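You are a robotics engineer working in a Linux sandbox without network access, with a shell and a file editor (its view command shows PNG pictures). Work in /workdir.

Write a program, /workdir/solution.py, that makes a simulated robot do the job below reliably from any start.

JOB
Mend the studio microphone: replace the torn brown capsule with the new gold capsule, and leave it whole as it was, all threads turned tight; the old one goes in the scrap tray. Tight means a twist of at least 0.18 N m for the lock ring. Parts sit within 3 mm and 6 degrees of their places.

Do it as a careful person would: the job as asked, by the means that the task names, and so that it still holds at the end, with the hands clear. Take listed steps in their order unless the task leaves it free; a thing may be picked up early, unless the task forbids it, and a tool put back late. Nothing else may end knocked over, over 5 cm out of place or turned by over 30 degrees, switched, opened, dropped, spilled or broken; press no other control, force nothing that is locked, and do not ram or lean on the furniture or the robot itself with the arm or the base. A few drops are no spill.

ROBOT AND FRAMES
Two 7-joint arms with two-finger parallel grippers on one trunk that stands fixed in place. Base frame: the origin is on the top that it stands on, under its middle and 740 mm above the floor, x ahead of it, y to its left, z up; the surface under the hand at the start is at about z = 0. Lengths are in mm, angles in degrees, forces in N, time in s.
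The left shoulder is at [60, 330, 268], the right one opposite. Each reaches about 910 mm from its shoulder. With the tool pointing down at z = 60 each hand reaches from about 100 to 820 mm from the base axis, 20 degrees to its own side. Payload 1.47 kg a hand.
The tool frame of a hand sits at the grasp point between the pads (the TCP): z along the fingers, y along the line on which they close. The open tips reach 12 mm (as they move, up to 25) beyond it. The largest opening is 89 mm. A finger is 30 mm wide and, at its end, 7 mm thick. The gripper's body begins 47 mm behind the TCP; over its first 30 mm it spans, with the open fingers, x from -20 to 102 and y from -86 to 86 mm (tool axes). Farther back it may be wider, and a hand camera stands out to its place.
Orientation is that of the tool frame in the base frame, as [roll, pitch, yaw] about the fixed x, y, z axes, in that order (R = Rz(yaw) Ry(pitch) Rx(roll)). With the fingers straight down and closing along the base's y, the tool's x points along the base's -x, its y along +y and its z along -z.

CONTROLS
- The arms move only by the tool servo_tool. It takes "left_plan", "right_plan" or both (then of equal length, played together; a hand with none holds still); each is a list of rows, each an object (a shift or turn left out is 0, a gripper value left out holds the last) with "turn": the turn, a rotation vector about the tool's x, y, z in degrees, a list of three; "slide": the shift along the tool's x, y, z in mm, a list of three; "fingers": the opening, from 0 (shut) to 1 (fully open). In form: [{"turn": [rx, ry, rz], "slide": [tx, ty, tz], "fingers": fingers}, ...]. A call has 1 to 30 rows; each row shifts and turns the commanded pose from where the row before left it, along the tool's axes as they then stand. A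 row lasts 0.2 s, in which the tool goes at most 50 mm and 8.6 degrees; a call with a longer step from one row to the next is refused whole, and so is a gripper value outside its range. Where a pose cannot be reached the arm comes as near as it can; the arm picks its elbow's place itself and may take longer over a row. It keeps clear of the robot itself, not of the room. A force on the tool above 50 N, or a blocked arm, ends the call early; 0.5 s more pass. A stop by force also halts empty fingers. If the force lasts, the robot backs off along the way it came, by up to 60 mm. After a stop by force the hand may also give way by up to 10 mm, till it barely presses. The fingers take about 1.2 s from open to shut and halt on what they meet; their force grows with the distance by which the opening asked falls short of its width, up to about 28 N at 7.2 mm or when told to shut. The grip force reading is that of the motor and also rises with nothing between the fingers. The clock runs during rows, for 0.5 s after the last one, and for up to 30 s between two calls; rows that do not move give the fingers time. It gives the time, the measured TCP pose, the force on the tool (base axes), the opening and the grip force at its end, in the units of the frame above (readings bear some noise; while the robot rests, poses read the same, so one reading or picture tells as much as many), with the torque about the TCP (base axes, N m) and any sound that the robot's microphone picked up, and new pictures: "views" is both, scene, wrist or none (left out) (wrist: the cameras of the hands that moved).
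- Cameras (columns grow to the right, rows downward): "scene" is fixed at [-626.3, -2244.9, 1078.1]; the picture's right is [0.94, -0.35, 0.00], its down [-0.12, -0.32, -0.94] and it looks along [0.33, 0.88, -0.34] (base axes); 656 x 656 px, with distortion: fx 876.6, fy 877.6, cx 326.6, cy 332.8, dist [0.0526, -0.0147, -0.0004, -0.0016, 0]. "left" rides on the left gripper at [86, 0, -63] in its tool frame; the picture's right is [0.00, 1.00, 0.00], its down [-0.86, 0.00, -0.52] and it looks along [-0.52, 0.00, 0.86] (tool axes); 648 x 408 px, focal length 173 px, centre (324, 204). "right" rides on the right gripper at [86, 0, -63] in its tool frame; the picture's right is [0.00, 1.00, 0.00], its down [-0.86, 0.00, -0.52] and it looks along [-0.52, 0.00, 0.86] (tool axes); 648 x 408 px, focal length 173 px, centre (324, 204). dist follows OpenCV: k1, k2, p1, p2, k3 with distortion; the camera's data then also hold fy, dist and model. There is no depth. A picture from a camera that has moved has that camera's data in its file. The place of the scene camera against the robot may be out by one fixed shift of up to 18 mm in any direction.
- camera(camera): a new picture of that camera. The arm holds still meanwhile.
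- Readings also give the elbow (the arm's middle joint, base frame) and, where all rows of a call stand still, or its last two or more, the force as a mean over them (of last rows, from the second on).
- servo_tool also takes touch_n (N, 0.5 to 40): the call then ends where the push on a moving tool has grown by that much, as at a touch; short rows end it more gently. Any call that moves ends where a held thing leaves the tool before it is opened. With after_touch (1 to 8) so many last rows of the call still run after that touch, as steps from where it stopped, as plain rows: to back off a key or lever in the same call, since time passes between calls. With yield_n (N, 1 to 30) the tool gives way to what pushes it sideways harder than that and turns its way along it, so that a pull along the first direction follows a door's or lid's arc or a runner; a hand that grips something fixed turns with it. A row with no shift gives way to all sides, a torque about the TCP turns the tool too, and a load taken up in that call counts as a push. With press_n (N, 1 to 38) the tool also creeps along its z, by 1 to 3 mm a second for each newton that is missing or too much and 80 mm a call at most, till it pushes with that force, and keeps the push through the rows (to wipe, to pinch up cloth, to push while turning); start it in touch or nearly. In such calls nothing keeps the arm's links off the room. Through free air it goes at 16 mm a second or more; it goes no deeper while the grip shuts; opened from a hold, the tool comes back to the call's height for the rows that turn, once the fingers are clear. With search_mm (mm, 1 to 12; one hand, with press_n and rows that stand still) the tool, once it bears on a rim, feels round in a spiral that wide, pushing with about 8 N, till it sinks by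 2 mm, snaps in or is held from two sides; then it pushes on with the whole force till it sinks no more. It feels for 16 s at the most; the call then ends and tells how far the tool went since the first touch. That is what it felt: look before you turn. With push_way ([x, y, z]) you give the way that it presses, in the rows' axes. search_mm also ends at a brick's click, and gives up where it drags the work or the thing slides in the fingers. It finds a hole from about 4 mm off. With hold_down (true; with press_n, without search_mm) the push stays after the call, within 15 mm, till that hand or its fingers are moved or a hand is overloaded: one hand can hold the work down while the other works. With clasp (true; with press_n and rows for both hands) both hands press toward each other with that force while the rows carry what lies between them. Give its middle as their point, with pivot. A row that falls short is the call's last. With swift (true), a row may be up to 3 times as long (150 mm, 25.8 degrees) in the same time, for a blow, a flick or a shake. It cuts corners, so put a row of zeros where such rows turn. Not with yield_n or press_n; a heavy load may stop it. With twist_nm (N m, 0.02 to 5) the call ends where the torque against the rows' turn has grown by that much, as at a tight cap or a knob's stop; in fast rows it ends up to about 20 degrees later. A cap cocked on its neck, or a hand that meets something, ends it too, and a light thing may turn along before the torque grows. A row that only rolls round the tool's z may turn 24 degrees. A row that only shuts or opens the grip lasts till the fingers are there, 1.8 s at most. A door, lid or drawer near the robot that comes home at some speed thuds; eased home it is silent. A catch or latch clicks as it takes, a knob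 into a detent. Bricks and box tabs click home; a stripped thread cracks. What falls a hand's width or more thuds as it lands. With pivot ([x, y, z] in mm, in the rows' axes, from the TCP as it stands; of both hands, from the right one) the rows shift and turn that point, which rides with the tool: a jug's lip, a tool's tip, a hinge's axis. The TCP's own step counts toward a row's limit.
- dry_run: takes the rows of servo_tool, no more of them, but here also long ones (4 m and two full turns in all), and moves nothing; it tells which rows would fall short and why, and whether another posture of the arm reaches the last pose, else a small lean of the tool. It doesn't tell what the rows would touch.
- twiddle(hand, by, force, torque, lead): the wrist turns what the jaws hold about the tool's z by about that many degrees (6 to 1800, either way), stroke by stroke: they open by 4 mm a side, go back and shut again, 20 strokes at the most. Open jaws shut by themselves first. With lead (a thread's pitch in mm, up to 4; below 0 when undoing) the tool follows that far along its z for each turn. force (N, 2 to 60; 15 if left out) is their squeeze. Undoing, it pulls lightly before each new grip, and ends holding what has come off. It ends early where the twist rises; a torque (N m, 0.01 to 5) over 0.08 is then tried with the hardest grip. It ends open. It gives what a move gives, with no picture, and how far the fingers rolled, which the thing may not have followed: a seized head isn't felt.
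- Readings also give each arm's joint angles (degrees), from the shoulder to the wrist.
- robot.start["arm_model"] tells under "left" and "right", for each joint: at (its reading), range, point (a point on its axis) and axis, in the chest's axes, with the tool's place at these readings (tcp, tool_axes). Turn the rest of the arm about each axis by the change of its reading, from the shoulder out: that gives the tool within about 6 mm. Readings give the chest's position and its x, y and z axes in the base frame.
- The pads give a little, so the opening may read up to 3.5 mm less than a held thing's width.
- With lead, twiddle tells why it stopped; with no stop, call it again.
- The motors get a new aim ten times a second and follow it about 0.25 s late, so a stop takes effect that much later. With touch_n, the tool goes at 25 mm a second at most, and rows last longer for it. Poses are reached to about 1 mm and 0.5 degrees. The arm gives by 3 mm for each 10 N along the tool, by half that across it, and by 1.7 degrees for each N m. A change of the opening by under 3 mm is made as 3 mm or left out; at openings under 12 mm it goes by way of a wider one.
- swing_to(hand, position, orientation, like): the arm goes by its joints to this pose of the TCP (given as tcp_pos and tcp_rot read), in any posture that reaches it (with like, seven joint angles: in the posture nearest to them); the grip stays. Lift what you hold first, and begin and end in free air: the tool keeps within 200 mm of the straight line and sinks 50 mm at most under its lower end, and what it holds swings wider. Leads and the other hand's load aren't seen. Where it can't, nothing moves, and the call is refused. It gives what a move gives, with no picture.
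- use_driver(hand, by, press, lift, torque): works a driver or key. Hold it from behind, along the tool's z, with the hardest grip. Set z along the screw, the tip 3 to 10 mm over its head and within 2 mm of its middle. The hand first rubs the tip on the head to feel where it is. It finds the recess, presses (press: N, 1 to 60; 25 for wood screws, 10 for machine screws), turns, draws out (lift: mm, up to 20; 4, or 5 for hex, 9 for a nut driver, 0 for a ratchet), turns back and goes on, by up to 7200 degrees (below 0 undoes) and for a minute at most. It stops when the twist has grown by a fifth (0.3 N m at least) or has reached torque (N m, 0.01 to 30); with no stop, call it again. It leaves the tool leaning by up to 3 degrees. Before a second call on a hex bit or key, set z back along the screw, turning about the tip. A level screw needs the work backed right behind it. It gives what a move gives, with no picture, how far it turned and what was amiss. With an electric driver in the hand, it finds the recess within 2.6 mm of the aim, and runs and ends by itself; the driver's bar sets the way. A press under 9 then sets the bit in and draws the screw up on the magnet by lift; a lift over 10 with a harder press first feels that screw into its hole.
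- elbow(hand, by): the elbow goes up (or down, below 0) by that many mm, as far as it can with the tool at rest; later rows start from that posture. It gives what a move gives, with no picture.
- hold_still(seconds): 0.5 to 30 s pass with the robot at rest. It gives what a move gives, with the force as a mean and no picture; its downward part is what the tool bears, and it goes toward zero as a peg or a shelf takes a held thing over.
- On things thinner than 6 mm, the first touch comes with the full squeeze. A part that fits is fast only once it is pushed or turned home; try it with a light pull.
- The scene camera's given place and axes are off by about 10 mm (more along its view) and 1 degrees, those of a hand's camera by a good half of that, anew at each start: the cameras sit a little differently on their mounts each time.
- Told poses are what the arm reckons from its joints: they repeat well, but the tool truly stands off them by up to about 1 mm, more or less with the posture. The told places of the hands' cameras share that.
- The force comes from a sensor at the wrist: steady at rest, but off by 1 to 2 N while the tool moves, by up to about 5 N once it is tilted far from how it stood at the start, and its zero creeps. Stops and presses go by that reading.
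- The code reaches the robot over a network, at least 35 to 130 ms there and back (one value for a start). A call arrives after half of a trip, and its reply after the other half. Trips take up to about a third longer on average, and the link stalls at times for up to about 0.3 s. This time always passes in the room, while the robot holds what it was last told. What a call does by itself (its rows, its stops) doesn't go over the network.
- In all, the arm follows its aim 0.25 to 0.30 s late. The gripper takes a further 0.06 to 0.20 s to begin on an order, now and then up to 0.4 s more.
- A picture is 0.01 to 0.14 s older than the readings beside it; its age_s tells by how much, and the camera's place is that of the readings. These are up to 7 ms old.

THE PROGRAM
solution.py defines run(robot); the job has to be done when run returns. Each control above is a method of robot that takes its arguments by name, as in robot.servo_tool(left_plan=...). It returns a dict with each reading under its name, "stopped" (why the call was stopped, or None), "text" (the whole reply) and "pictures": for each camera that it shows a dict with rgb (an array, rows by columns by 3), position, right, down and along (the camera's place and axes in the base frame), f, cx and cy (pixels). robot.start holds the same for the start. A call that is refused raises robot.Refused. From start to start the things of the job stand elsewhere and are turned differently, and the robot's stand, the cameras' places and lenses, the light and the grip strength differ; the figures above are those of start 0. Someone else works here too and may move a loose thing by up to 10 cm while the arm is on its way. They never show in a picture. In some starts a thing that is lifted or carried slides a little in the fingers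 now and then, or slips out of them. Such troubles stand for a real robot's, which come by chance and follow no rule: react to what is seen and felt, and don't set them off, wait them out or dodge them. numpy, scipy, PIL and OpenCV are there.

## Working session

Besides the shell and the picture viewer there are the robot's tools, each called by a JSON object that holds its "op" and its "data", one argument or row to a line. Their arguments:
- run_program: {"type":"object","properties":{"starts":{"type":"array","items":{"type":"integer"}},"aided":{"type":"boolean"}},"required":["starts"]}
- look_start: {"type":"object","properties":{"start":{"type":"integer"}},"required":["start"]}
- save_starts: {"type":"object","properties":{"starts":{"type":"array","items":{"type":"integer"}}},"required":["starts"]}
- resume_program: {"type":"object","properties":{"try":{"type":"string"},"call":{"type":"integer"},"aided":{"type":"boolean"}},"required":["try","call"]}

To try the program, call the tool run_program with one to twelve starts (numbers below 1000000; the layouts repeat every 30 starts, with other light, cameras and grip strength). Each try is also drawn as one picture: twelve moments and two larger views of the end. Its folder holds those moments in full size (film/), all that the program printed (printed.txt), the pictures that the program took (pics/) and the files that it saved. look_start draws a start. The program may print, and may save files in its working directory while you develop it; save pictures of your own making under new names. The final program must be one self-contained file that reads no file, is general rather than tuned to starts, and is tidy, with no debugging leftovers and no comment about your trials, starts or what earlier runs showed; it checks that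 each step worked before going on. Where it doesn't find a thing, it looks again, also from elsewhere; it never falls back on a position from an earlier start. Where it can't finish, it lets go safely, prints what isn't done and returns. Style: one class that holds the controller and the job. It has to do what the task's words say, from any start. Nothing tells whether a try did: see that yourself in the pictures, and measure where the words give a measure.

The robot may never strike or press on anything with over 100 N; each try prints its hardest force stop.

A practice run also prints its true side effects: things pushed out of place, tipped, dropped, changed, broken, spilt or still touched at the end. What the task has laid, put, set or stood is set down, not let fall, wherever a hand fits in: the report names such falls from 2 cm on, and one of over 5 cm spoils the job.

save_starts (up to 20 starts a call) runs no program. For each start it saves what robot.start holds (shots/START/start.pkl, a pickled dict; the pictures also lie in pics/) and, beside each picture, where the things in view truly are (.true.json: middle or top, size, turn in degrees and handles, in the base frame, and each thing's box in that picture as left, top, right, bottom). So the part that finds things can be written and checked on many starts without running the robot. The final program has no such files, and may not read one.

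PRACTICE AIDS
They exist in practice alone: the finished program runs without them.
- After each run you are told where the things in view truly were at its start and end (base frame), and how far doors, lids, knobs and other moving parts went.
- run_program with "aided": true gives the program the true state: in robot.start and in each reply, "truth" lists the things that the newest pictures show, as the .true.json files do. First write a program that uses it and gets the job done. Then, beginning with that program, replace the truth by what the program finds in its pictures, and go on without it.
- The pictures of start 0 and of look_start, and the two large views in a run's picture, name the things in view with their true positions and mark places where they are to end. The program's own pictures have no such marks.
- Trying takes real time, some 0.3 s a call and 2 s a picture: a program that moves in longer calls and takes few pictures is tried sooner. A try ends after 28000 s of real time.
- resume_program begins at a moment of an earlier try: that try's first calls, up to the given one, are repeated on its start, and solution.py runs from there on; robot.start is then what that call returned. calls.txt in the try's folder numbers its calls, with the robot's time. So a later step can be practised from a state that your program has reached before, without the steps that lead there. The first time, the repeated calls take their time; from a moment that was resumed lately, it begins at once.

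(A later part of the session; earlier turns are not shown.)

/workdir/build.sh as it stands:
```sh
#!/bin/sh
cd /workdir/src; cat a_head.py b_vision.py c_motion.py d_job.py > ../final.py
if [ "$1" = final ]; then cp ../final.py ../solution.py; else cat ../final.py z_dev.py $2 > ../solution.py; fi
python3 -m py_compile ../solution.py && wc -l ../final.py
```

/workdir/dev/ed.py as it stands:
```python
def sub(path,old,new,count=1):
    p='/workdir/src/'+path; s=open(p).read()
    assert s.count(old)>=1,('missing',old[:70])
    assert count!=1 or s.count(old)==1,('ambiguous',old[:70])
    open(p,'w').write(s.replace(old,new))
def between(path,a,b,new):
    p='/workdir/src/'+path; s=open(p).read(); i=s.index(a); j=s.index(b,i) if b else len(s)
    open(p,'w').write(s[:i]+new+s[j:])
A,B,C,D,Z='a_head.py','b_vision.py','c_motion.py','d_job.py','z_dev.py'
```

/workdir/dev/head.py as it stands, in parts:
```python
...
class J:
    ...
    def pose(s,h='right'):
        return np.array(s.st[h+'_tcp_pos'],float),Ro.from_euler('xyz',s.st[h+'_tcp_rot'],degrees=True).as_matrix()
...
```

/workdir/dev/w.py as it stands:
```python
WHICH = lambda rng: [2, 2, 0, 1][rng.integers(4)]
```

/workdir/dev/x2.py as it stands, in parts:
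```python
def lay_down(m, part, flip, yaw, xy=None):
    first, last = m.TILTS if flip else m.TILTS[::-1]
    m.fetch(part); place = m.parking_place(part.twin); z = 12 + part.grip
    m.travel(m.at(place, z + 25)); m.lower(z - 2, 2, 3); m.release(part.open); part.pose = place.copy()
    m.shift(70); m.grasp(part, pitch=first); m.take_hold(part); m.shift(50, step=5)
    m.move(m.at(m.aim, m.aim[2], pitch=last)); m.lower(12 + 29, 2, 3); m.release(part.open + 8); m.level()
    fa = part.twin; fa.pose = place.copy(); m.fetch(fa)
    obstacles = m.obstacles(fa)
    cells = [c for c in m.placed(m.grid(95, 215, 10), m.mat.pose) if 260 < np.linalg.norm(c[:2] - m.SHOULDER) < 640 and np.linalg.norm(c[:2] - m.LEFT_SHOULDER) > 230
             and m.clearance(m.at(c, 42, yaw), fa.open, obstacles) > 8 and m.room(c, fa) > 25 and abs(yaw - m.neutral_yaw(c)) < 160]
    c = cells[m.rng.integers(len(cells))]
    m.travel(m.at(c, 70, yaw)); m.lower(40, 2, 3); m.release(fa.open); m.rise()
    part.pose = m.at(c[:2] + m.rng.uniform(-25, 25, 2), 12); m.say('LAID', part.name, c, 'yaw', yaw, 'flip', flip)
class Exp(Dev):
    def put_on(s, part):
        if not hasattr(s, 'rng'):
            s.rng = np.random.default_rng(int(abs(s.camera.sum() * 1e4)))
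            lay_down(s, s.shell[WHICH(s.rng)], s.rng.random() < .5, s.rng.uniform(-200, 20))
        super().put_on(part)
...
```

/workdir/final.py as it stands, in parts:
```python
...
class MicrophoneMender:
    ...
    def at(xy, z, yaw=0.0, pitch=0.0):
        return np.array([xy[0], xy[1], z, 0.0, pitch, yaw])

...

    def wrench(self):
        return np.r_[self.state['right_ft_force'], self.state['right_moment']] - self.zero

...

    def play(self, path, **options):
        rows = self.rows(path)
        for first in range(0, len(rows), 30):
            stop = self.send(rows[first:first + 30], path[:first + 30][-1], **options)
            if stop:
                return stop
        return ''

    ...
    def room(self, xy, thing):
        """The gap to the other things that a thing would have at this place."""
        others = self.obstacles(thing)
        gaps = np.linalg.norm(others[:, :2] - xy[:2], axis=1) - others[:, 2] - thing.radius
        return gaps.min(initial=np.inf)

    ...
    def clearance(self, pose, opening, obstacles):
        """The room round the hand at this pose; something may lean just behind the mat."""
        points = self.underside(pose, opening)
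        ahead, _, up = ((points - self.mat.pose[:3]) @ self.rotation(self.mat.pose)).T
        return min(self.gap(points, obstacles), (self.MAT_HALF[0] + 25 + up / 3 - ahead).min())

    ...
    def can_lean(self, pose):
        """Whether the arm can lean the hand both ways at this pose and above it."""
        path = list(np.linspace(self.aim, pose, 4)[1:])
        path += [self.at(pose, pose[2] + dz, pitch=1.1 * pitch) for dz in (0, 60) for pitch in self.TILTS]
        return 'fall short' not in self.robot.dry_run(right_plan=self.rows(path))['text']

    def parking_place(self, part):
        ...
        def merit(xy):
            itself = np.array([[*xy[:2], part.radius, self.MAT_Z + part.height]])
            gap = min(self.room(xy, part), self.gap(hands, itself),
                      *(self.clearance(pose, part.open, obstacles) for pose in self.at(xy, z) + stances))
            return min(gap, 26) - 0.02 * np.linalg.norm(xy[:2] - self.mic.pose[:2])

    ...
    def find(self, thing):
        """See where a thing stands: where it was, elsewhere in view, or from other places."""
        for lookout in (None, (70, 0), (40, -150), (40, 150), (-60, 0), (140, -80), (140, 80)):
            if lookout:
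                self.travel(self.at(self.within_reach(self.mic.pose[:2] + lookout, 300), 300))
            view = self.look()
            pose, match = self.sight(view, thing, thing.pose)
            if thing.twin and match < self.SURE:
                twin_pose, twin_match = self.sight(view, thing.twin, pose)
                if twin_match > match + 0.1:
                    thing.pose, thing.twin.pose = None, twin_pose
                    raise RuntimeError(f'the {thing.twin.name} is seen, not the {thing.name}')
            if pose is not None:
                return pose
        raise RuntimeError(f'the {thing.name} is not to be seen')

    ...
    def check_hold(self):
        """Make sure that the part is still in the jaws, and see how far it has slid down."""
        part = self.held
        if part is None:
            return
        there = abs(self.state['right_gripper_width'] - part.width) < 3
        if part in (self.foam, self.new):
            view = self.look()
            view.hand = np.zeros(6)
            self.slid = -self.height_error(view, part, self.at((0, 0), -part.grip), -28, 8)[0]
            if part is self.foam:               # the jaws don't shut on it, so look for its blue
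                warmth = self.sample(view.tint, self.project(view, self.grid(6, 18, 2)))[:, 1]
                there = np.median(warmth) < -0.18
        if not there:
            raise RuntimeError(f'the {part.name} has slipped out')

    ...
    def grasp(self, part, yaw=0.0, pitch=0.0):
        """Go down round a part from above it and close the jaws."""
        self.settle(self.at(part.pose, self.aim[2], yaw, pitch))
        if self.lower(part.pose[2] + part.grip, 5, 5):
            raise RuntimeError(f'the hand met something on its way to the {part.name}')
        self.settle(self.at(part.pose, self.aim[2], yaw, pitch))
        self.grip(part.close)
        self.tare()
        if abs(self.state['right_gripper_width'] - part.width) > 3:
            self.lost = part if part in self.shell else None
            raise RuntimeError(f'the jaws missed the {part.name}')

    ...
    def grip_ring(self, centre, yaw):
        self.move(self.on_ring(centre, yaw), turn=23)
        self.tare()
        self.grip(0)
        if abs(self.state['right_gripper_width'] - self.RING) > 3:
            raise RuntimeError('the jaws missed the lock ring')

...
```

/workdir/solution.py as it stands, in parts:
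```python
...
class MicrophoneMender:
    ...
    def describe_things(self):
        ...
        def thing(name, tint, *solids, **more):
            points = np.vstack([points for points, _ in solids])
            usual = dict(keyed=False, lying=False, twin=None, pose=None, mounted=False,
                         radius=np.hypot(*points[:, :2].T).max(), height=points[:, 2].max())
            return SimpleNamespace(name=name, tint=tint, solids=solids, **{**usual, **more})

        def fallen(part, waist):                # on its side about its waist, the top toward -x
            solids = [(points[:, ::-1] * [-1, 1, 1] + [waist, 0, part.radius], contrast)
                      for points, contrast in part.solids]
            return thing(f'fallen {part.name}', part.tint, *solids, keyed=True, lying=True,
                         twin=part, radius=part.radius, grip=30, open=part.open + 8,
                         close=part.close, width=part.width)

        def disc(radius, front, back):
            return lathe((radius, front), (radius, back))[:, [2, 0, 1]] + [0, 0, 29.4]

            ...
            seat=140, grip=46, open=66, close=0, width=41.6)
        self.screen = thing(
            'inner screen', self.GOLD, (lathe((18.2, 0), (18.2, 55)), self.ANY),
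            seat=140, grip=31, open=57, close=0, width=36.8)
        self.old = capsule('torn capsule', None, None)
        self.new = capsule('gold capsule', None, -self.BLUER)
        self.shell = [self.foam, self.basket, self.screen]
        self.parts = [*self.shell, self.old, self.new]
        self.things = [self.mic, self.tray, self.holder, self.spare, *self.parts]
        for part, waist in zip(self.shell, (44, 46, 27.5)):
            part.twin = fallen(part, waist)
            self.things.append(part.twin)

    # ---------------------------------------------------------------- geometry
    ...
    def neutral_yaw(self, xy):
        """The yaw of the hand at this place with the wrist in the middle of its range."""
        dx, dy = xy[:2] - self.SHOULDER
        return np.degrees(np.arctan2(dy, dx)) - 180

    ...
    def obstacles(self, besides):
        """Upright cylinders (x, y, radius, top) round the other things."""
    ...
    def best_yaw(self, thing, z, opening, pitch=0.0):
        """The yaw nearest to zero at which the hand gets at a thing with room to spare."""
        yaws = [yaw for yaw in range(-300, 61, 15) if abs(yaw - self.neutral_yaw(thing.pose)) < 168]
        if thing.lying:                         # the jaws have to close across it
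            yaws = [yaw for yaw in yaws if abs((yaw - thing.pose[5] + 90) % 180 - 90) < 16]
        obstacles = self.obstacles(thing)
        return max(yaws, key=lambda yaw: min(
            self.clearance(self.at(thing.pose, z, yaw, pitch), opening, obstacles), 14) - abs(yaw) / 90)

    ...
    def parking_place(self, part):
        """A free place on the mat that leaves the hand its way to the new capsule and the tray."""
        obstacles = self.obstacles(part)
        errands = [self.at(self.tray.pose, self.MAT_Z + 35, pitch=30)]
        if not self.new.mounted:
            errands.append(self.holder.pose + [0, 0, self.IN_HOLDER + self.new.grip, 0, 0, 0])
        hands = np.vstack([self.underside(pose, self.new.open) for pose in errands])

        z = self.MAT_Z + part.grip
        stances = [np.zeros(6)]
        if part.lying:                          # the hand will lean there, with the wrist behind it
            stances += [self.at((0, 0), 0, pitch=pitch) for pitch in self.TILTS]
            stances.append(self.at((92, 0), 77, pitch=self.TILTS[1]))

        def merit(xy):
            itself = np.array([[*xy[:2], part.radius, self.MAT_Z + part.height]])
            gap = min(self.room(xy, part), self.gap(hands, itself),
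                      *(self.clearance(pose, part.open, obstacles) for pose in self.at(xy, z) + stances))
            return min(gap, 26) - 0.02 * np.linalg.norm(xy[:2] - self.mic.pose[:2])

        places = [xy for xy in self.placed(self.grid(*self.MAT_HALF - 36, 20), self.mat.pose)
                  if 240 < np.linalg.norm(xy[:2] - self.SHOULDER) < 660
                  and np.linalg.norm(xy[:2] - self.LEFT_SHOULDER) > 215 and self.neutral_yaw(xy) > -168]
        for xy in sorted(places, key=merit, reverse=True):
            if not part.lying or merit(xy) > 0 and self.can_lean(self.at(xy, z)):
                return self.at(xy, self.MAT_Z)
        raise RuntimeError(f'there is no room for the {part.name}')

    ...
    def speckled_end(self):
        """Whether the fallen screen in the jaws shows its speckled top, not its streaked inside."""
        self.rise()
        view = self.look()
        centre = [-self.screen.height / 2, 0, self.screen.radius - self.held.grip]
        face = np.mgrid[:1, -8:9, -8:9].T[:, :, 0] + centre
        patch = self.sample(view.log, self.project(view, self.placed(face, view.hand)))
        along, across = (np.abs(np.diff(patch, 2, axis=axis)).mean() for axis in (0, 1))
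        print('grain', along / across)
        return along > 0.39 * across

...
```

```bash
cd /workdir/dev && cat > e21.py <<'EOF'
from ed import *
between(A, "        def fallen(part, waist):", "        def disc(", '''        def fallen(part, waist, squash=0):      # on its side about its waist, the top toward -x
            solids = [(points[:, ::-1] * [-1, 1, 1] + [waist, 0, part.radius], contrast)
                      for points, contrast in part.solids]
            part.twin = thing(f'fallen {part.name}', part.tint, *solids, keyed=True, lying=True,
                              twin=part, radius=part.radius, grip=30, open=part.open,
                              close=part.close - squash, width=part.width - squash)
            return part.twin

''')
sub(A, '''        self.things = [self.mic, self.tray, self.holder, self.spare, *self.parts]
        for part, waist in zip(self.shell, (44, 46, 27.5)):
            part.twin = fallen(part, waist)
            self.things.append(part.twin)
''', '''        self.things = [self.mic, self.tray, self.holder, self.spare, *self.parts,
                       fallen(self.foam, 32, 5), fallen(self.basket, 46), fallen(self.screen, 27.5)]
''')
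between(C, "        yaws = [yaw for yaw in range(-300, 61, 15)", "        obstacles = self.obstacles(thing)\n        return max(yaws", '''        yaws = np.arange(-360, 61, 180) + thing.pose[5] % 180 if thing.lying else np.arange(-300, 61, 15)
        yaws = yaws[np.abs(yaws - self.neutral_yaw(thing.pose)) < 168]
''')
sub(C, "merit(xy) > 0 and self.can_lean", "self.can_lean")
sub(D, "        print('grain', along / across)\n", "")
EOF
python3 e21.py; cd ..; echo "WHICH = lambda rng: [0, 0, 1][rng.integers(3)]" > dev/w.py; sed -i 's/> 8 and m.room(c, fa) > 25/> 4 and m.room(c, fa) > 15/' dev/x2.py; ./build.sh x "../dev/x2.py ../dev/w.py"; sed -i "s/s.shell\[WHICH(s.rng)\]/s.shell[2 if s.mic.pose[1] > 100 else WHICH(s.rng)]/" solution.py
```

```text
1130 ../final.py
```

{"op": "run_program", "data": {
  "starts": [2132,2015,2053,4000,4021,4049,4074,4101,4127,4154]
}}

```text
start 2132: the program ran to its end; ended at 764 s after 497 calls; force stops 0; side effects: none; picture: runs/047_start2132/film.png
truly, at the start (base frame, mm): windscreen middle [305.0, 80.0, 199.0], turned -90.0 degrees; new gold capsule middle [325.0, 210.0, 44.0], turned -90.0 degrees; lock ring middle [305.0, 80.0, 151.0], turned -90.0 degrees; mic scrap top [380.0, -110.0, 16.0], turned -90.0 degrees; studio microphone middle [305.0, 80.0, 90.0], turned -90.0 degrees; scrap tray middle [380.0, -110.0, 23.0], turned -90.0 degrees; microphone leaflet middle [564.0, 296.0, 133.0], turned -91.0 degrees; microphone board middle [305.0, 80.0, 16.0], turned -90.0 degrees
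truly, at the end (base frame, mm): windscreen middle [305.0, 80.0, 199.0], turned -75.0 degrees; new gold capsule middle [305.0, 80.0, 181.0], turned -90.0 degrees; lock ring middle [305.0, 80.0, 151.0], turned 172.0 degrees; torn brown capsule middle [382.0, -110.0, 20.0], turned -87.0 degrees; mic scrap top [380.0, -110.0, 16.0], turned -90.0 degrees; studio microphone middle [305.0, 80.0, 90.0], turned -90.0 degrees; microphone board middle [305.0, 80.0, 16.0], turned -90.0 degrees; scrap tray middle [380.0, -110.0, 23.0], turned -90.0 degrees; microphone leaflet middle [564.0, 296.0, 133.0], turned -91.0 degrees
Trying again: the fallen windscreen is seen, not the windscreen
 The microphone is mended.

start 2015: the program ran to its end; ended at 748 s after 520 calls; force stops 0; side effects: none; picture: runs/047_start2015/film.png
truly, at the start (base frame, mm): windscreen middle [305.0, 180.0, 199.0], turned -90.0 degrees; new gold capsule middle [325.0, 310.0, 44.0], turned -90.0 degrees; lock ring middle [305.0, 180.0, 151.0], turned -90.0 degrees; mic scrap top [380.0, -10.0, 16.0], turned -90.0 degrees; microphone leaflet middle [574.0, 371.0, 133.0], turned -89.0 degrees; studio microphone middle [305.0, 180.0, 90.0], turned -90.0 degrees; scrap tray middle [380.0, -10.0, 23.0], turned -90.0 degrees; microphone board middle [305.0, 180.0, 16.0], turned -90.0 degrees
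truly, at the end (base frame, mm): windscreen middle [305.0, 180.0, 199.0], turned -89.0 degrees; new gold capsule middle [305.0, 180.0, 181.0], turned -90.0 degrees; lock ring middle [305.0, 180.0, 151.0], turned 170.0 degrees; torn brown capsule middle [382.0, -11.0, 20.0], turned -91.0 degrees; mic scrap top [380.0, -10.0, 16.0], turned -90.0 degrees; studio microphone middle [305.0, 180.0, 90.0], turned -90.0 degrees; microphone board middle [305.0, 180.0, 16.0], turned -90.0 degrees; scrap tray middle [380.0, -10.0, 23.0], turned -90.0 degrees; microphone leaflet middle [574.0, 371.0, 133.0], turned -89.0 degrees
Trying again: the fallen inner screen is seen, not the inner screen
 The microphone is mended.

start 2053: the program ran to its end; ended at 786 s after 524 calls; force stops 0; side effects: none; picture: runs/047_start2053/film.png
truly, at the start (base frame, mm): windscreen middle [305.0, 180.0, 199.0], turned -90.0 degrees; new gold capsule middle [325.0, 310.0, 44.0], turned -90.0 degrees; lock ring middle [305.0, 180.0, 151.0], turned -90.0 degrees; mic scrap top [380.0, -10.0, 16.0], turned -90.0 degrees; studio microphone middle [305.0, 180.0, 90.0], turned -90.0 degrees; microphone leaflet middle [588.0, 308.0, 133.0], turned -91.0 degrees; scrap tray middle [380.0, -10.0, 23.0], turned -90.0 degrees; microphone board middle [305.0, 180.0, 16.0], turned -90.0 degrees
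truly, at the end (base frame, mm): windscreen middle [305.0, 180.0, 199.0], turned -89.0 degrees; new gold capsule middle [306.0, 180.0, 181.0], turned -91.0 degrees; lock ring middle [306.0, 180.0, 151.0], turned 172.0 degrees; torn brown capsule middle [389.0, -17.0, 20.0], turned -92.0 degrees; mic scrap top [380.0, -11.0, 16.0], turned -89.0 degrees; studio microphone middle [306.0, 180.0, 90.0], turned -90.0 degrees; microphone board middle [305.0, 180.0, 16.0], turned -90.0 degrees; scrap tray middle [380.0, -11.0, 23.0], turned -89.0 degrees; microphone leaflet middle [588.0, 308.0, 133.0], turned -91.0 degrees
Trying again: the fallen inner screen is seen, not the inner screen
 The microphone is mended.

start 4000: the program ran to its end; ended at 789 s after 547 calls; force stops 0; side effects: none; picture: runs/047_start4000/film.png
truly, at the start (base frame, mm): windscreen middle [305.0, 30.0, 199.0], turned -90.0 degrees; new gold capsule middle [325.0, 160.0, 44.0], turned -90.0 degrees; lock ring middle [305.0, 30.0, 151.0], turned -90.0 degrees; mic scrap top [380.0, -160.0, 16.0], turned -90.0 degrees; studio microphone middle [305.0, 30.0, 90.0], turned -90.0 degrees; scrap tray middle [380.0, -160.0, 23.0], turned -90.0 degrees; microphone leaflet middle [574.0, 201.0, 133.0], turned -87.0 degrees
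truly, at the end (base frame, mm): windscreen middle [305.0, 30.0, 199.0], turned -74.0 degrees; new gold capsule middle [305.0, 30.0, 181.0], turned -89.0 degrees; lock ring middle [305.0, 30.0, 151.0], turned -171.0 degrees; torn brown capsule middle [387.0, -163.0, 20.0], turned -86.0 degrees; mic scrap top [380.0, -160.0, 16.0], turned -90.0 degrees; studio microphone middle [305.0, 30.0, 90.0], turned -91.0 degrees; microphone board middle [305.0, 30.0, 16.0], turned -90.0 degrees; scrap tray middle [380.0, -160.0, 23.0], turned -90.0 degrees; microphone leaflet middle [574.0, 201.0, 133.0], turned -87.0 degrees
Trying again: the fallen windscreen is seen, not the windscreen
 The microphone is mended.

start 4021: the program ran to its end; ended at 728 s after 477 calls; force stops 0; side effects: none; picture: runs/047_start4021/film.png
truly, at the start (base frame, mm): windscreen middle [305.0, 80.0, 199.0], turned -90.0 degrees; new gold capsule middle [325.0, 210.0, 44.0], turned -90.0 degrees; lock ring middle [305.0, 80.0, 151.0], turned -90.0 degrees; mic scrap top [380.0, -110.0, 16.0], turned -90.0 degrees; scrap tray middle [380.0, -110.0, 23.0], turned -90.0 degrees; studio microphone middle [305.0, 80.0, 90.0], turned -90.0 degrees; microphone board middle [305.0, 80.0, 16.0], turned -90.0 degrees; microphone leaflet middle [583.0, 242.0, 133.0], turned -92.0 degrees
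truly, at the end (base frame, mm): windscreen middle [305.0, 80.0, 199.0], turned -75.0 degrees; new gold capsule middle [305.0, 80.0, 181.0], turned -90.0 degrees; lock ring middle [305.0, 80.0, 151.0], turned 172.0 degrees; torn brown capsule middle [381.0, -115.0, 20.0], turned -90.0 degrees; mic scrap top [380.0, -110.0, 16.0], turned -90.0 degrees; studio microphone middle [305.0, 80.0, 90.0], turned -90.0 degrees; microphone board middle [305.0, 80.0, 16.0], turned -90.0 degrees; scrap tray middle [380.0, -110.0, 23.0], turned -90.0 degrees; microphone leaflet middle [583.0, 242.0, 133.0], turned -92.0 degrees
Trying again: the fallen windscreen is seen, not the windscreen
 The microphone is mended.

start 4049: the program ran to its end; ended at 769 s after 518 calls; force stops 0; side effects: none; picture: runs/047_start4049/film.png
truly, at the start (base frame, mm): windscreen middle [305.0, 80.0, 199.0], turned -90.0 degrees; new gold capsule middle [325.0, 210.0, 44.0], turned -90.0 degrees; lock ring middle [305.0, 80.0, 151.0], turned -90.0 degrees; mic scrap top [380.0, -110.0, 16.0], turned -90.0 degrees; studio microphone middle [305.0, 80.0, 90.0], turned -90.0 degrees; microphone leaflet middle [578.0, 251.0, 133.0], turned -93.0 degrees; microphone board middle [305.0, 80.0, 16.0], turned -90.0 degrees
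truly, at the end (base frame, mm): windscreen middle [305.0, 81.0, 199.0], turned -75.0 degrees; new gold capsule middle [305.0, 80.0, 181.0], turned -91.0 degrees; lock ring middle [305.0, 80.0, 151.0], turned -85.0 degrees; torn brown capsule middle [387.0, -112.0, 20.0], turned -87.0 degrees; mic scrap top [380.0, -110.0, 16.0], turned -90.0 degrees; studio microphone middle [305.0, 80.0, 90.0], turned -91.0 degrees; microphone board middle [305.0, 80.0, 16.0], turned -90.0 degrees; scrap tray middle [380.0, -110.0, 23.0], turned -90.0 degrees; microphone leaflet middle [578.0, 251.0, 133.0], turned -93.0 degrees
Trying again: the fallen windscreen is seen, not the windscreen
 The microphone is mended.

start 4074: the program ran to its end; ended at 772 s after 536 calls; force stops 0; side effects: none; picture: runs/047_start4074/film.png
truly, at the start (base frame, mm): windscreen middle [305.0, 130.0, 199.0], turned -90.0 degrees; new gold capsule middle [325.0, 260.0, 44.0], turned -90.0 degrees; lock ring middle [305.0, 130.0, 151.0], turned -90.0 degrees; mic scrap top [380.0, -60.0, 16.0], turned -90.0 degrees; studio microphone middle [305.0, 130.0, 90.0], turned -90.0 degrees; scrap tray middle [380.0, -60.0, 23.0], turned -90.0 degrees; microphone board middle [305.0, 130.0, 16.0], turned -90.0 degrees; microphone leaflet middle [560.0, 317.0, 133.0], turned -90.0 degrees
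truly, at the end (base frame, mm): windscreen middle [305.0, 130.0, 199.0], turned -88.0 degrees; new gold capsule middle [305.0, 130.0, 181.0], turned -90.0 degrees; lock ring middle [305.0, 130.0, 151.0], turned 173.0 degrees; torn brown capsule middle [389.0, -65.0, 20.0], turned -86.0 degrees; mic scrap top [380.0, -60.0, 16.0], turned -90.0 degrees; studio microphone middle [305.0, 130.0, 90.0], turned -90.0 degrees; microphone board middle [305.0, 130.0, 16.0], turned -90.0 degrees; scrap tray middle [380.0, -60.0, 23.0], turned -90.0 degrees; microphone leaflet middle [560.0, 317.0, 133.0], turned -90.0 degrees
Trying again: the fallen inner screen is seen, not the inner screen
 Trying again: the head basket has slipped out
 The microphone is mended.

start 4101: the program ran to its end; ended at 791 s after 535 calls; force stops 0; side effects: none; picture: runs/047_start4101/film.png
truly, at the start (base frame, mm): head basket middle [305.0, 80.0, 185.0], turned -90.0 degrees; windscreen middle [305.0, 80.0, 199.0], turned -90.0 degrees; new gold capsule middle [325.0, 210.0, 44.0], turned -90.0 degrees; lock ring middle [305.0, 80.0, 151.0], turned -90.0 degrees; mic scrap top [380.0, -110.0, 16.0], turned -90.0 degrees; studio microphone middle [305.0, 80.0, 90.0], turned -90.0 degrees; microphone leaflet middle [579.0, 253.0, 133.0], turned -87.0 degrees; scrap tray middle [380.0, -110.0, 23.0], turned -90.0 degrees; microphone board middle [305.0, 80.0, 16.0], turned -90.0 degrees
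truly, at the end (base frame, mm): head basket middle [305.0, 81.0, 185.0], turned -109.0 degrees; windscreen middle [304.0, 80.0, 199.0], turned -86.0 degrees; new gold capsule middle [305.0, 80.0, 181.0], turned -89.0 degrees; lock ring middle [305.0, 80.0, 151.0], turned 156.0 degrees; torn brown capsule middle [385.0, -109.0, 20.0], turned -86.0 degrees; mic scrap top [380.0, -110.0, 16.0], turned -90.0 degrees; studio microphone middle [305.0, 80.0, 90.0], turned -90.0 degrees; microphone board middle [305.0, 80.0, 16.0], turned -90.0 degrees; scrap tray middle [380.0, -110.0, 23.0], turned -90.0 degrees; microphone leaflet middle [579.0, 253.0, 133.0], turned -87.0 degrees
Trying again: the fallen head basket is seen, not the head basket
 The microphone is mended.

start 4127: the program ran to its end; ended at 755 s after 502 calls; force stops 0; side effects: none; picture: runs/047_start4127/film.png
truly, at the start (base frame, mm): windscreen middle [305.0, 80.0, 199.0], turned -90.0 degrees; new gold capsule middle [325.0, 210.0, 44.0], turned -90.0 degrees; lock ring middle [305.0, 80.0, 151.0], turned -90.0 degrees; mic scrap top [380.0, -110.0, 16.0], turned -90.0 degrees; scrap tray middle [380.0, -110.0, 23.0], turned -90.0 degrees; studio microphone middle [305.0, 80.0, 90.0], turned -90.0 degrees; microphone board middle [305.0, 80.0, 16.0], turned -90.0 degrees; microphone leaflet middle [567.0, 238.0, 133.0], turned -93.0 degrees
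truly, at the end (base frame, mm): windscreen middle [305.0, 81.0, 199.0], turned 105.0 degrees; new gold capsule middle [305.0, 81.0, 181.0], turned -89.0 degrees; lock ring middle [305.0, 81.0, 151.0], turned 171.0 degrees; torn brown capsule middle [388.0, -112.0, 20.0], turned -83.0 degrees; mic scrap top [380.0, -110.0, 16.0], turned -90.0 degrees; studio microphone middle [305.0, 81.0, 90.0], turned -91.0 degrees; microphone board middle [305.0, 80.0, 16.0], turned -90.0 degrees; scrap tray middle [380.0, -110.0, 23.0], turned -90.0 degrees; microphone leaflet middle [567.0, 238.0, 133.0], turned -93.0 degrees
Trying again: the fallen windscreen is seen, not the windscreen
 The microphone is mended.

start 4154: the program ran to its end; ended at 833 s after 551 calls; force stops 0; side effects: none; picture: runs/047_start4154/film.png
truly, at the start (base frame, mm): head basket middle [305.0, 80.0, 185.0], turned -90.0 degrees; windscreen middle [305.0, 80.0, 199.0], turned -90.0 degrees; new gold capsule middle [325.0, 210.0, 44.0], turned -90.0 degrees; lock ring middle [305.0, 80.0, 151.0], turned -90.0 degrees; mic scrap top [380.0, -110.0, 16.0], turned -90.0 degrees; studio microphone middle [305.0, 80.0, 90.0], turned -90.0 degrees; scrap tray middle [380.0, -110.0, 23.0], turned -90.0 degrees
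truly, at the end (base frame, mm): head basket middle [305.0, 80.0, 185.0], turned -90.0 degrees; windscreen middle [306.0, 81.0, 199.0], turned -73.0 degrees; new gold capsule middle [305.0, 80.0, 181.0], turned -89.0 degrees; lock ring middle [305.0, 80.0, 151.0], turned 172.0 degrees; torn brown capsule middle [386.0, -114.0, 20.0], turned -87.0 degrees; mic scrap top [380.0, -110.0, 16.0], turned -90.0 degrees; studio microphone middle [305.0, 80.0, 90.0], turned -91.0 degrees; microphone board middle [305.0, 80.0, 16.0], turned -90.0 degrees; scrap tray middle [380.0, -110.0, 23.0], turned -90.0 degrees; microphone leaflet middle [585.0, 267.0, 133.0], turned -92.0 degrees
Trying again: the fallen windscreen is seen, not the windscreen
 The microphone is mended.
```

```bash
cd /workdir && for s in 4049 4021; do echo == $s; grep "grip \(0 57\|67\)\|STEP.*head\|lower 166\|lower 196" runs/047_start$s/log.txt | cut -c1-120; done; grep -h " yaw .* clear" runs/04[457]*/log.txt | awk '{print $NF}' | sort -n | uniq -c | head -8
```

```text
== 4049
82 c45 s12 STEP take_off head basket
95 c54 s13 lower 166.0 True [305.5  80.5 171.4]
101 c57 s13 grip 0 57.5 Mz 0.00 undone 0 [ 305.    80.2  172.2 -269.9]
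120 c65 s13 grip 0 57.5 Mz 0.00 undone 270 [ 305.1   80.5  173.2 -269.9]
134 c72 s13 grip 0 57.5 Mz 0.00 undone 540 [ 305.1   80.4  173.8 -270.1]
149 c79 s13 grip 0 57.5 Mz 0.00 undone 810 [ 304.9   80.5  174.8 -269.8]
163 c86 s13 grip 0 57.5 Mz 0.00 undone 1080 [ 305.    80.4  175.1 -270. ]
497 c342 s40 STEP put_on head basket
536 c368 s43 lower 196.5 True [305.3  80.8 198.1]
550 c380 s44 lower 166.0 True [305.1  80.3 171.5]
648 c428 s44 grip 67.7 68.1 Mz 0.29 undone -10 [305.3  80.2 173.5 -10.4]
== 4021
79 c38 s11 STEP take_off head basket
91 c47 s12 lower 166.0 True [305.2  80.5 171.4]
98 c50 s12 grip 0 57.6 Mz 0.00 undone 0 [ 305.    80.1  173.1 -270. ]
114 c58 s12 grip 0 57.6 Mz 0.00 undone 270 [ 305.1   80.2  173.9 -270.1]
128 c65 s12 grip 0 57.6 Mz 0.00 undone 540 [ 304.9   80.6  173.7 -270.1]
143 c72 s12 grip 0 57.6 Mz 0.00 undone 810 [ 305.2   80.3  174.5 -270. ]
157 c79 s12 grip 0 57.6 Mz 0.00 undone 1080 [ 304.9   80.5  174.8 -269.9]
469 c311 s39 STEP put_on head basket
500 c333 s42 lower 196.5 False [305.3  80.5 198.1]
512 c342 s43 lower 166.0 True [305.1  80.7 171.6]
516 c345 s43 grip 0 57.6 Mz 0.00 undone 1080 [304.8  80.4 174.5  -0.1]
528 c350 s43 grip 0 57.6 Mz 0.00 undone 810 [305.3  80.4 174.7   0. ]
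541 c355 s43 grip 0 57.6 Mz 0.00 undone 540 [305.5  80.5 174.1  -0.1]
553 c360 s43 grip 0 57.6 Mz 0.00 undone 270 [305.2  80.3 173.3  -0. ]
584 c368 s43 grip 0 57.6 Mz -0.00 undone 0 [305.1  80.2 173.4  -0.2]
610 c389 s43 grip 67.7 67.6 Mz 0.28 undone -10 [305.1  80.3 173.4  -9.3]
      2 -4
      2 -2
      1 -1
      1 0
      1 1
      1 3
      1 4
      1 5
```

```bash
cd /workdir && sed -n '/take_off head/,/take_off inner/p;/put_on head/,/put_on wind/p' runs/047_start4049/log.txt | cut -c1-150; for d in runs/03[1-9]*; do [ -f $d/log.txt ] && grep -h "grip 67.7" $d/log.txt | awk '{print $9, $11}' | tr '\n' ' ' | sed 's/\[[^ ]*//g'; echo; done | sort | uniq -c | sort -rn | head -20
```

```text
82 c45 s12 STEP take_off head basket
86 c49 s13 spot microphone near [305.   80.3  -0.3] q0.95 
95 c54 s13 lower 166.0 True [305.5  80.5 171.4]
101 c57 s13 grip 0 57.5 Mz 0.00 undone 0 [ 305.    80.2  172.2 -269.9]
120 c65 s13 grip 0 57.5 Mz 0.00 undone 270 [ 305.1   80.5  173.2 -269.9]
134 c72 s13 grip 0 57.5 Mz 0.00 undone 540 [ 305.1   80.4  173.8 -270.1]
149 c79 s13 grip 0 57.5 Mz 0.00 undone 810 [ 304.9   80.5  174.8 -269.8]
163 c86 s13 grip 0 57.5 Mz 0.00 undone 1080 [ 305.    80.4  175.1 -270. ]
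174 c93 s14 spot microphone near [305.   80.5  -0.3] q0.96 
182 c99 s14 lower 198.0 False [305.1  80.1 198. ]
186 c102 s14 grip 0 41.6 Mz 0.00 undone 1080 [305.1  79.8 198.2  -0.1]
198 c112 s14 feed 2 False 201.8:0.8 203.7:0.9 205.9:1.1 207.7:1.0 210.2:1.0 211.6:1.2 213.8:1.4
202 c114 s15 height inner screen err 2.3 q0.57  tcp [305.7  79.9 280.2]
202 c114 s15 place [-100.4  -60.1]
212 c120 s15 lower 56.0 True [205.7  20.5  57.9]
214 c123 s16 spot head basket near [205.7  20.7   0. ] q0.96 
214 c123 s16 STEP take_off inner screen
497 c342 s40 STEP put_on head basket
499 c343 s40 yaw head basket -105 clear 18
504 c347 s41 spot head basket near [205.8  20.2   0. ] q0.94 
504 c347 s41 yaw head basket -105 clear 18
505 c349 s42 spot head basket near [206.   20.2   0. ] q0.96 
512 c354 s42 lower 58.0 False [206.1  20.4  57.7]
514 c356 s42 grip 0 40.0 Mz 0.00 undone 1080 [ 206.1   20.5   58.1 -105. ]
522 c362 s43 spot microphone near [304.3  80.5   0.2] q0.96 
536 c368 s43 lower 196.5 True [305.3  80.8 198.1]
539 c372 s44 spot microphone near [304.6  80.5   0.2] q0.95 
550 c380 s44 lower 166.0 True [305.1  80.3 171.5]
554 c383 s44 grip 0 55.7 Mz 0.00 undone 1080 [304.9  80.4 174.5   0. ]
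566 c388 s44 grip 0 55.7 Mz 0.00 undone 810 [305.3  80.2 174.5   0.1]
579 c393 s44 grip 0 55.7 Mz 0.00 undone 540 [305.2  80.4 173.5  -0.1]
592 c398 s44 grip 0 55.7 Mz 0.00 undone 270 [305.4  80.3 173.2   0.1]
621 c406 s44 grip 0 55.7 Mz 0.00 undone 0 [305.5  80.2 173.6  -0.4]
648 c428 s44 grip 67.7 68.1 Mz 0.29 undone -10 [305.3  80.2 173.5 -10.4]
650 c430 s44 STEP put_on windscreen
     81 undone  
     12 
```

```bash
cd /workdir && cat runs/03[1-9]*/log.txt runs/04[3-7]*/log.txt | grep " grip 0 " | awk '{printf "%.1f\n", int($6*2)/2}' | sort -n | uniq -c | tr '\n' ';'; echo; cat runs/03[1-9]*/log.txt runs/04[3-7]*/log.txt | grep -h "grip 67.7" | awk '{print $8}' | sort -n | uniq -c | tr '\n' ';'; echo;  cat runs/03[1-9]*/log.txt runs/04[3-7]*/log.txt | grep -h "grip 67.7" | awk '{print $10}' | sort -n | uniq -c | tr '\n' ';'; echo; cat runs/03[1-9]*/log.txt runs/04[3-7]*/log.txt | grep -h "^Trying" | cut -c1-80 | sort | uniq -c | sort -rn
```

```text
    115 0.0;      1 27.0;    224 27.5;      1 28.5;      1 29.5;      1 30.0;      1 30.5;      4 31.0;      1 31.5;      1 32.5;     17 35.0;     70 35.5;     27 36.0;    229 36.5;     10 37.0;      3 39.5;      4 40.0;      3 40.5;      9 41.0;    223 41.5;     36 55.5;      5 56.0;      8 56.5;     20 57.0;   1063 57.5;
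     42 0.28;     33 0.29;     19 0.30;     11 0.31;      2 0.32;
      6 -12;     14 -11;     48 -10;     23 -9;     11 -8;      2 -7;      2 -6;      1 -4;
     16 Trying again: the fallen inner screen is seen, not the inner screen
      9 Trying again: the inner screen keeps moving
      9 Trying again: a pose is out of reach
      8 Trying again: the fallen windscreen is seen, not the windscreen
      6 Trying again: the inner screen does not go on
      5 Trying again: the head basket has slipped out
      4 Trying again: stopped in row 1 (right hand): the force on the tool passed its li
      2 Trying again: there is no room for the fallen inner screen
      2 Trying again: the windscreen has slipped out
      2 Trying again: the windscreen does not come off by itself
      2 Trying again: the jaws missed the inner screen
      2 Trying again: the fallen head basket is seen, not the head basket
      1 Trying again: the windscreen stands 39 mm too high
      1 Trying again: the windscreen does not go on
      1 Trying again: the torn capsule does not come out
      1 Trying again: the jaws missed the windscreen
      1 Trying again: the head basket does not come off by itself
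```

```bash
cd /workdir/dev && cat > e22.py <<'EOF'
from ed import *
sub(C, "    def wrench(self):", '''    def spans(self, width):
        """Whether the jaws' opening fits something this wide; the pads give a little."""
        return -4 < self.state['right_gripper_width'] - width < 3

    def wrench(self):''')
sub(D, "there = abs(self.state['right_gripper_width'] - part.width) < 3", "there = self.spans(part.width)")
sub(D, "if abs(self.state['right_gripper_width'] - part.width) > 3:", "if not self.spans(part.width):")
sub(D, "if abs(self.state['right_gripper_width'] - self.RING) > 3:", "if not self.spans(self.RING):")
sub(D, "if twin_match > match + 0.1:", "if twin_match > max(match, 0.55) + 0.1:")
sub(D, '''        """See where a thing stands: where it was, elsewhere in view, or from other places."""''',
'''        """See where a thing stands: where it was, elsewhere in view, or from other places.

        If its twin fits the picture better, that gets the pose instead and the step fails.
        """''')
EOF
python3 e22.py; cd ..; ./build.sh; grep -l "windscreen does not come off\|39 mm\|jaws missed the wind\|capsule does not come out" runs/0[34]*/log.txt; awk 'length>104' final.py; sed -n '/# -* finding things/,/# -* the lock ring/p' final.py
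```

```text
1137 ../final.py
runs/032_start101/log.txt
runs/035_start24607/log.txt
runs/038_start30065/log.txt
        yaws = np.arange(-360, 61, 180) + thing.pose[5] % 180 if thing.lying else np.arange(-300, 61, 15)
        path += [self.at(pose, pose[2] + dz, pitch=1.1 * pitch) for dz in (0, 60) for pitch in self.TILTS]
                      *(self.clearance(pose, part.open, obstacles) for pose in self.at(xy, z) + stances))
    # ---------------------------------------------------------------- finding things

    def seat(self, part):
        """The pose of a part on the microphone."""
        return self.at(self.mic.pose, self.MAT_Z + part.seat, self.mic.pose[5] * part.keyed)

    def update_mounted(self):
        for part in self.parts:
            if part.mounted:
                part.pose = self.seat(part)

    def find_work(self):
        """Roughly find the mat and the microphone on it, from here or from elsewhere."""
        for lookout in (None, (330, -100), (330, 120), (300, -280)):
            if lookout:
                self.move(self.at(lookout, 400))
            view = self.look()
            mats = [self.at((340, 60), self.MAT_Z, yaw) for yaw in range(-90, 90, 4)]
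            mat = self.search(view, self.mat, mats, self.grid(160, 300, 10), 5)
            mat = self.fit([view], self.mat, mat, [20, 20, 0, 0, 0, 4], (10, 5))
            if self.match(view, self.mat, mat, slack=5)[0] > self.SEEN:
                self.mat.pose = mat
                self.mic.pose = self.spot(self.look(), self.mic)[0]
                if self.mic.pose is not None:
                    return
        raise RuntimeError('the microphone is not to be seen')

    def survey(self):
        """Calibrate the camera on the edges of the mat, and find everything on it."""
        for thing in self.things:
            thing.pose, thing.mounted = None, thing in self.shell or thing is self.old
        self.find_work()
        self.update_mounted()
        views = [self.look()]
        self.move(self.at(self.within_reach(self.mic.pose, 340), 340))
        for yaw in (0, -90, -180, -270):
            self.spin(yaw)
            views.append(self.look())
        self.spin(0)
        for side in (-100, 100):
            self.move(self.at(self.within_reach(self.mic.pose[:2] + [40, side], 290), 290))
            views.append(self.look())
        self.mat.pose = self.fit(views, self.mat, self.mat.pose,
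                                 [10, 10, 0, 0, 0, 3, 8, 8, 8, 1, 1, 1], (10, 5, 3, 2))
        if np.median([self.match(view, self.mat, self.mat.pose)[0] for view in views]) < self.SEEN:
            raise RuntimeError('the camera could not be calibrated')
        self.mic.pose = self.fit(views, self.mic, self.mic.pose, [10, 10, 0, 0, 0, 0], (8, 4, 2, 2))
        self.update_mounted()

        for thing in (self.tray, self.holder, self.spare):
            sightings = [self.spot(view, thing)[0] for view in views[1::2] + views[-1:]]
            poses = [self.fit(views, thing, pose, [4, 4, 0, 0, 0, 15])
                     for pose in sightings if pose is not None]
            if poses:                           # some views are blocked, so the best three decide
                thing.pose = max(poses, key=lambda pose: sum(sorted(
                    self.match(view, thing, pose)[0] for view in views)[-3:]))
            elif thing is not self.spare:
                thing.pose = self.find(thing)

    def find(self, thing):
        """See where a thing stands: where it was, elsewhere in view, or from other places.

        If its twin fits the picture better, that gets the pose instead and the step fails.
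        """
        for lookout in (None, (70, 0), (40, -150), (40, 150), (-60, 0), (140, -80), (140, 80)):
            if lookout:
                self.travel(self.at(self.within_reach(self.mic.pose[:2] + lookout, 300), 300))
            view = self.look()
            pose, match = self.sight(view, thing, thing.pose)
            if thing.twin and match < self.SURE:
                twin_pose, twin_match = self.sight(view, thing.twin, pose)
                if twin_match > max(match, 0.55) + 0.1:
                    thing.pose, thing.twin.pose = None, twin_pose
                    raise RuntimeError(f'the {thing.twin.name} is seen, not the {thing.name}')
            if pose is not None:
                return pose
        raise RuntimeError(f'the {thing.name} is not to be seen')

    def hover(self, thing, z, yaw=lambda: 0.0):
        """Bring the hand over a thing, following it if somebody has moved it."""
        for _ in range(6):
            self.travel(self.at(thing.pose, z, yaw()))
            pose = self.find(thing)
            if thing is not self.mic or np.linalg.norm(pose[:2] - thing.pose[:2]) > 1.5:
                thing.pose = pose
                self.update_mounted()
            if np.linalg.norm(pose[:2] - self.aim[:2]) < 2.5:
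                return
        raise RuntimeError(f'the {thing.name} keeps moving')

    def approach(self, thing, gap, yaw):
        """Come down in two stages, with a look after each, until the TCP is gap over a thing."""
        for above in (gap + 40, gap):
            self.hover(thing, self.MAT_Z + thing.height + above, yaw)

    def hover_mic(self, yaw=0.0):
        self.hover(self.mic, self.safe_height(), lambda: yaw)

    def check_hold(self):
        """Make sure that the part is still in the jaws, and see how far it has slid down."""
        part = self.held
        if part is None:
            return
        there = self.spans(part.width)
        if part in (self.foam, self.new):
            view = self.look()
            view.hand = np.zeros(6)
            self.slid = -self.height_error(view, part, self.at((0, 0), -part.grip), -28, 8)[0]
            if part is self.foam:               # the jaws don't shut on it, so look for its blue
                warmth = self.sample(view.tint, self.project(view, self.grid(6, 18, 2)))[:, 1]
                there = np.median(warmth) < -0.18
        if not there:
            raise RuntimeError(f'the {part.name} has slipped out')

    # ---------------------------------------------------------------- handling parts

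    def grasp(self, part, yaw=0.0, pitch=0.0):
        """Go down round a part from above it and close the jaws."""
        self.settle(self.at(part.pose, self.aim[2], yaw, pitch))
        if self.lower(part.pose[2] + part.grip, 5, 5):
            raise RuntimeError(f'the hand met something on its way to the {part.name}')
        self.settle(self.at(part.pose, self.aim[2], yaw, pitch))
        self.grip(part.close)
        self.tare()
        if not self.spans(part.width):
            self.lost = part if part in self.shell else None
            raise RuntimeError(f'the jaws missed the {part.name}')

    def take_hold(self, part):
        self.held, self.slid = part, 0.0
        part.mounted, part.pose = False, None

    def release(self, opening):
        part, self.held = self.held, None
        self.grip(opening)
        return part

    def fetch(self, part):
        """Pick a part up from the mat."""
        z = part.pose[2] + part.grip
        self.rise()
        self.grip(part.open)
        self.approach(part, self.TIPS + 5, lambda: self.best_yaw(part, z, part.open))
        self.grasp(part, self.aim[5])
        self.take_hold(part)
        self.shift(12, step=3)
        self.check_hold()

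    def park(self):
        """Stand the held part on a free place of the mat."""
        self.check_hold()
        place = self.parking_place(self.held)
        z = self.MAT_Z + self.held.grip
        self.travel(self.at(place, z + self.slid + 25))
        self.lower(z - 2, 2, 3)
        part = self.release(self.held.open)
        part.pose = place
        self.shift(80)
        part.pose = self.find(part)

    def speckled_end(self):
        """Whether the fallen screen in the jaws shows its speckled top, not its streaked inside."""
        self.rise()
        view = self.look()
        centre = [-self.screen.height / 2, 0, self.screen.radius - self.held.grip]
        face = np.mgrid[:1, -8:9, -8:9].T[:, :, 0] + centre
        patch = self.sample(view.log, self.project(view, self.placed(face, view.hand)))
        along, across = (np.abs(np.diff(patch, 2, axis=axis)).mean() for axis in (0, 1))
        return along > 0.39 * across

    def stand_up(self, fallen):
        """Lay a fallen part on a free place, take it again with the hand leaning, and tip it up."""
        self.fetch(fallen)
        top_ahead = fallen is self.screen.twin and not self.speckled_end()
        self.park()
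        self.hover(fallen, self.MAT_Z + fallen.height + self.TIPS + 5)
        if fallen is not self.screen.twin:      # the others show their top by their outline
            top_ahead = np.cos(np.radians(fallen.pose[5])) < 0
        first, last = self.TILTS[::-1] if top_ahead else self.TILTS
        self.grasp(fallen, pitch=first)
        self.take_hold(fallen)
        self.shift(45, step=5)
        self.move(self.at(self.aim, self.aim[2], pitch=last))
        self.lower(self.MAT_Z + fallen.grip, 2, 3)
        part = self.release(fallen.open).twin
        part.pose = self.at(self.aim, self.MAT_Z)
        self.level()
        part.pose = self.find(part)

    def take_off(self, part):
        """Lift a part of the shell off the microphone and park it."""
        if not part.mounted:
            return
        if part is self.basket and not self.unlocked:
            self.unscrew()
        self.rise()
        self.grip(part.open)
        self.hover_mic()
        self.grasp(part)
        seated = self.aim.copy()
        self.take_hold(part)
        if part is self.basket:                 # the loose ring clings to its thread at first
            self.unlocked = not self.feed(2, 8, lambda force: force > 12)
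            free = self.unlocked and not self.rise(step=5, touch_n=9) and not self.screen_caught()
        else:
            free = not self.rise(step=5, touch_n=9)
        if not free:
            self.move(seated, step=2.5, touch_n=12)
            self.put_back()
            raise RuntimeError(f'the {part.name} does not come off by itself')
        self.park()

    def screen_caught(self):
        """Whether the inner screen has been drawn up from its seat."""
        error, match = self.height_error(self.look(), self.screen, self.screen.pose, -3, 45)
        return error > 6 and match > self.SEEN

    def put_back(self):
        """Let go of the held part on the microphone."""
        self.release(self.held.open).mounted = True
        self.update_mounted()

    def put_on(self, part):
        """Bring a part of the shell back and let it down onto its seat."""
        if not part.mounted:
            self.fetch(part)
            self.hover_mic()
            self.check_hold()
            rim = self.top() + part.grip + self.slid
            for dx in (0, 2, -2):
                self.settle(self.at(self.mic.pose[:2] + [dx, 0], self.aim[2]))
                self.lower(self.seat(part)[2] + part.grip - 1.5, 2.5, 3.5)
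                if self.measured()[2] < rim - 15:
                    break
                self.move(self.at(self.aim, rim + 20), step=5)
            else:
                raise RuntimeError(f'the {part.name} does not go on')
            self.put_back()
        if part is self.basket:
            self.tighten()
        else:
            self.check_seat(part)

    def check_seat(self, part):
        """See that a part is down on its seat, and nudge it there if it is not."""
        self.hover_mic()
        error, match = self.height_error(self.look(), part, part.pose, -3, 45)
        if match < self.SEEN:
            self.lost = part
            raise RuntimeError(f'the {part.name} is not on the microphone')
        if error > 2:
            touch = self.top() + self.TIPS
            self.move(self.at(part.pose, touch + error + 10))
            self.grip(0)
            self.lower(touch - 4, 2, 4)
            high = self.measured()[2] - touch
            self.shift(15)
            if high > 2.5:
                raise RuntimeError(f'the {part.name} stands {high:.0f} mm too high')

    # ---------------------------------------------------------------- the lock ring
```

```bash
cd /workdir/dev && cat > e23.py <<'EOF'
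from ed import *
sub(D, "            thing.pose, thing.mounted = None, thing in self.shell or thing is self.old\n", "            thing.pose = None\n")
sub(A, '''fallen(self.basket, 46), fallen(self.screen, 27.5)]
''', '''fallen(self.basket, 46), fallen(self.screen, 27.5)]
        for part in (*self.shell, self.old):
            part.mounted = True
''')
sub(C, "        yaws = np.arange(-360, 61, 180) + thing.pose[5] % 180 if thing.lying else np.arange(-300, 61, 15)\n",
'''        yaws = np.arange(-300, 61, 15)
        if thing.lying:                         # the jaws have to close across it
            yaws = thing.pose[5] % 180 - np.array([0, 180, 360])
''')
sub(C, '''        path = list(np.linspace(self.aim, pose, 4)[1:])
        path += [self.at(pose, pose[2] + dz, pitch=1.1 * pitch) for dz in (0, 60) for pitch in self.TILTS]
''', '''        path = list(np.linspace(self.aim, pose, 4)[1:])
        path += [pose + [0, 0, dz, 0, 1.1 * pitch, 0] for dz in (0, 60) for pitch in self.TILTS]
''')
sub(C, '''            gap = min(self.room(xy, part), self.gap(hands, itself),
                      *(self.clearance(pose, part.open, obstacles) for pose in self.at(xy, z) + stances))
''', '''            gaps = [self.clearance(pose, part.open, obstacles) for pose in self.at(xy, z) + stances]
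            gap = min(self.room(xy, part), self.gap(hands, itself), *gaps)
''')
sub(C, "    def play(self, path, **options):\n", '    def play(self, path, **options):\n        """Send the hand through a list of poses."""\n')
sub(D, '"""Stand the held part on a free place of the mat."""', '"""Set the held part down on a free place of the mat."""')
EOF
python3 e23.py; cd ..; ./build.sh; python3 -m pyflakes final.py 2>&1 | head; grep -B12 -A6 "does not come off" runs/038_start30065/log.txt | cut -c1-150 | head -60; grep -h "^Trying" runs/032_start101/log.txt runs/035_start24607/log.txt runs/038_start30065/log.txt
```

```text
1142 ../final.py
python3.13: No module named pyflakes
Trying again: the windscreen does not come off by itself
Trying again: the windscreen does not come off by itself
Trying again: the jaws missed the windscreen
Trying again: the windscreen stands 39 mm too high
Trying again: the torn capsule does not come out
```

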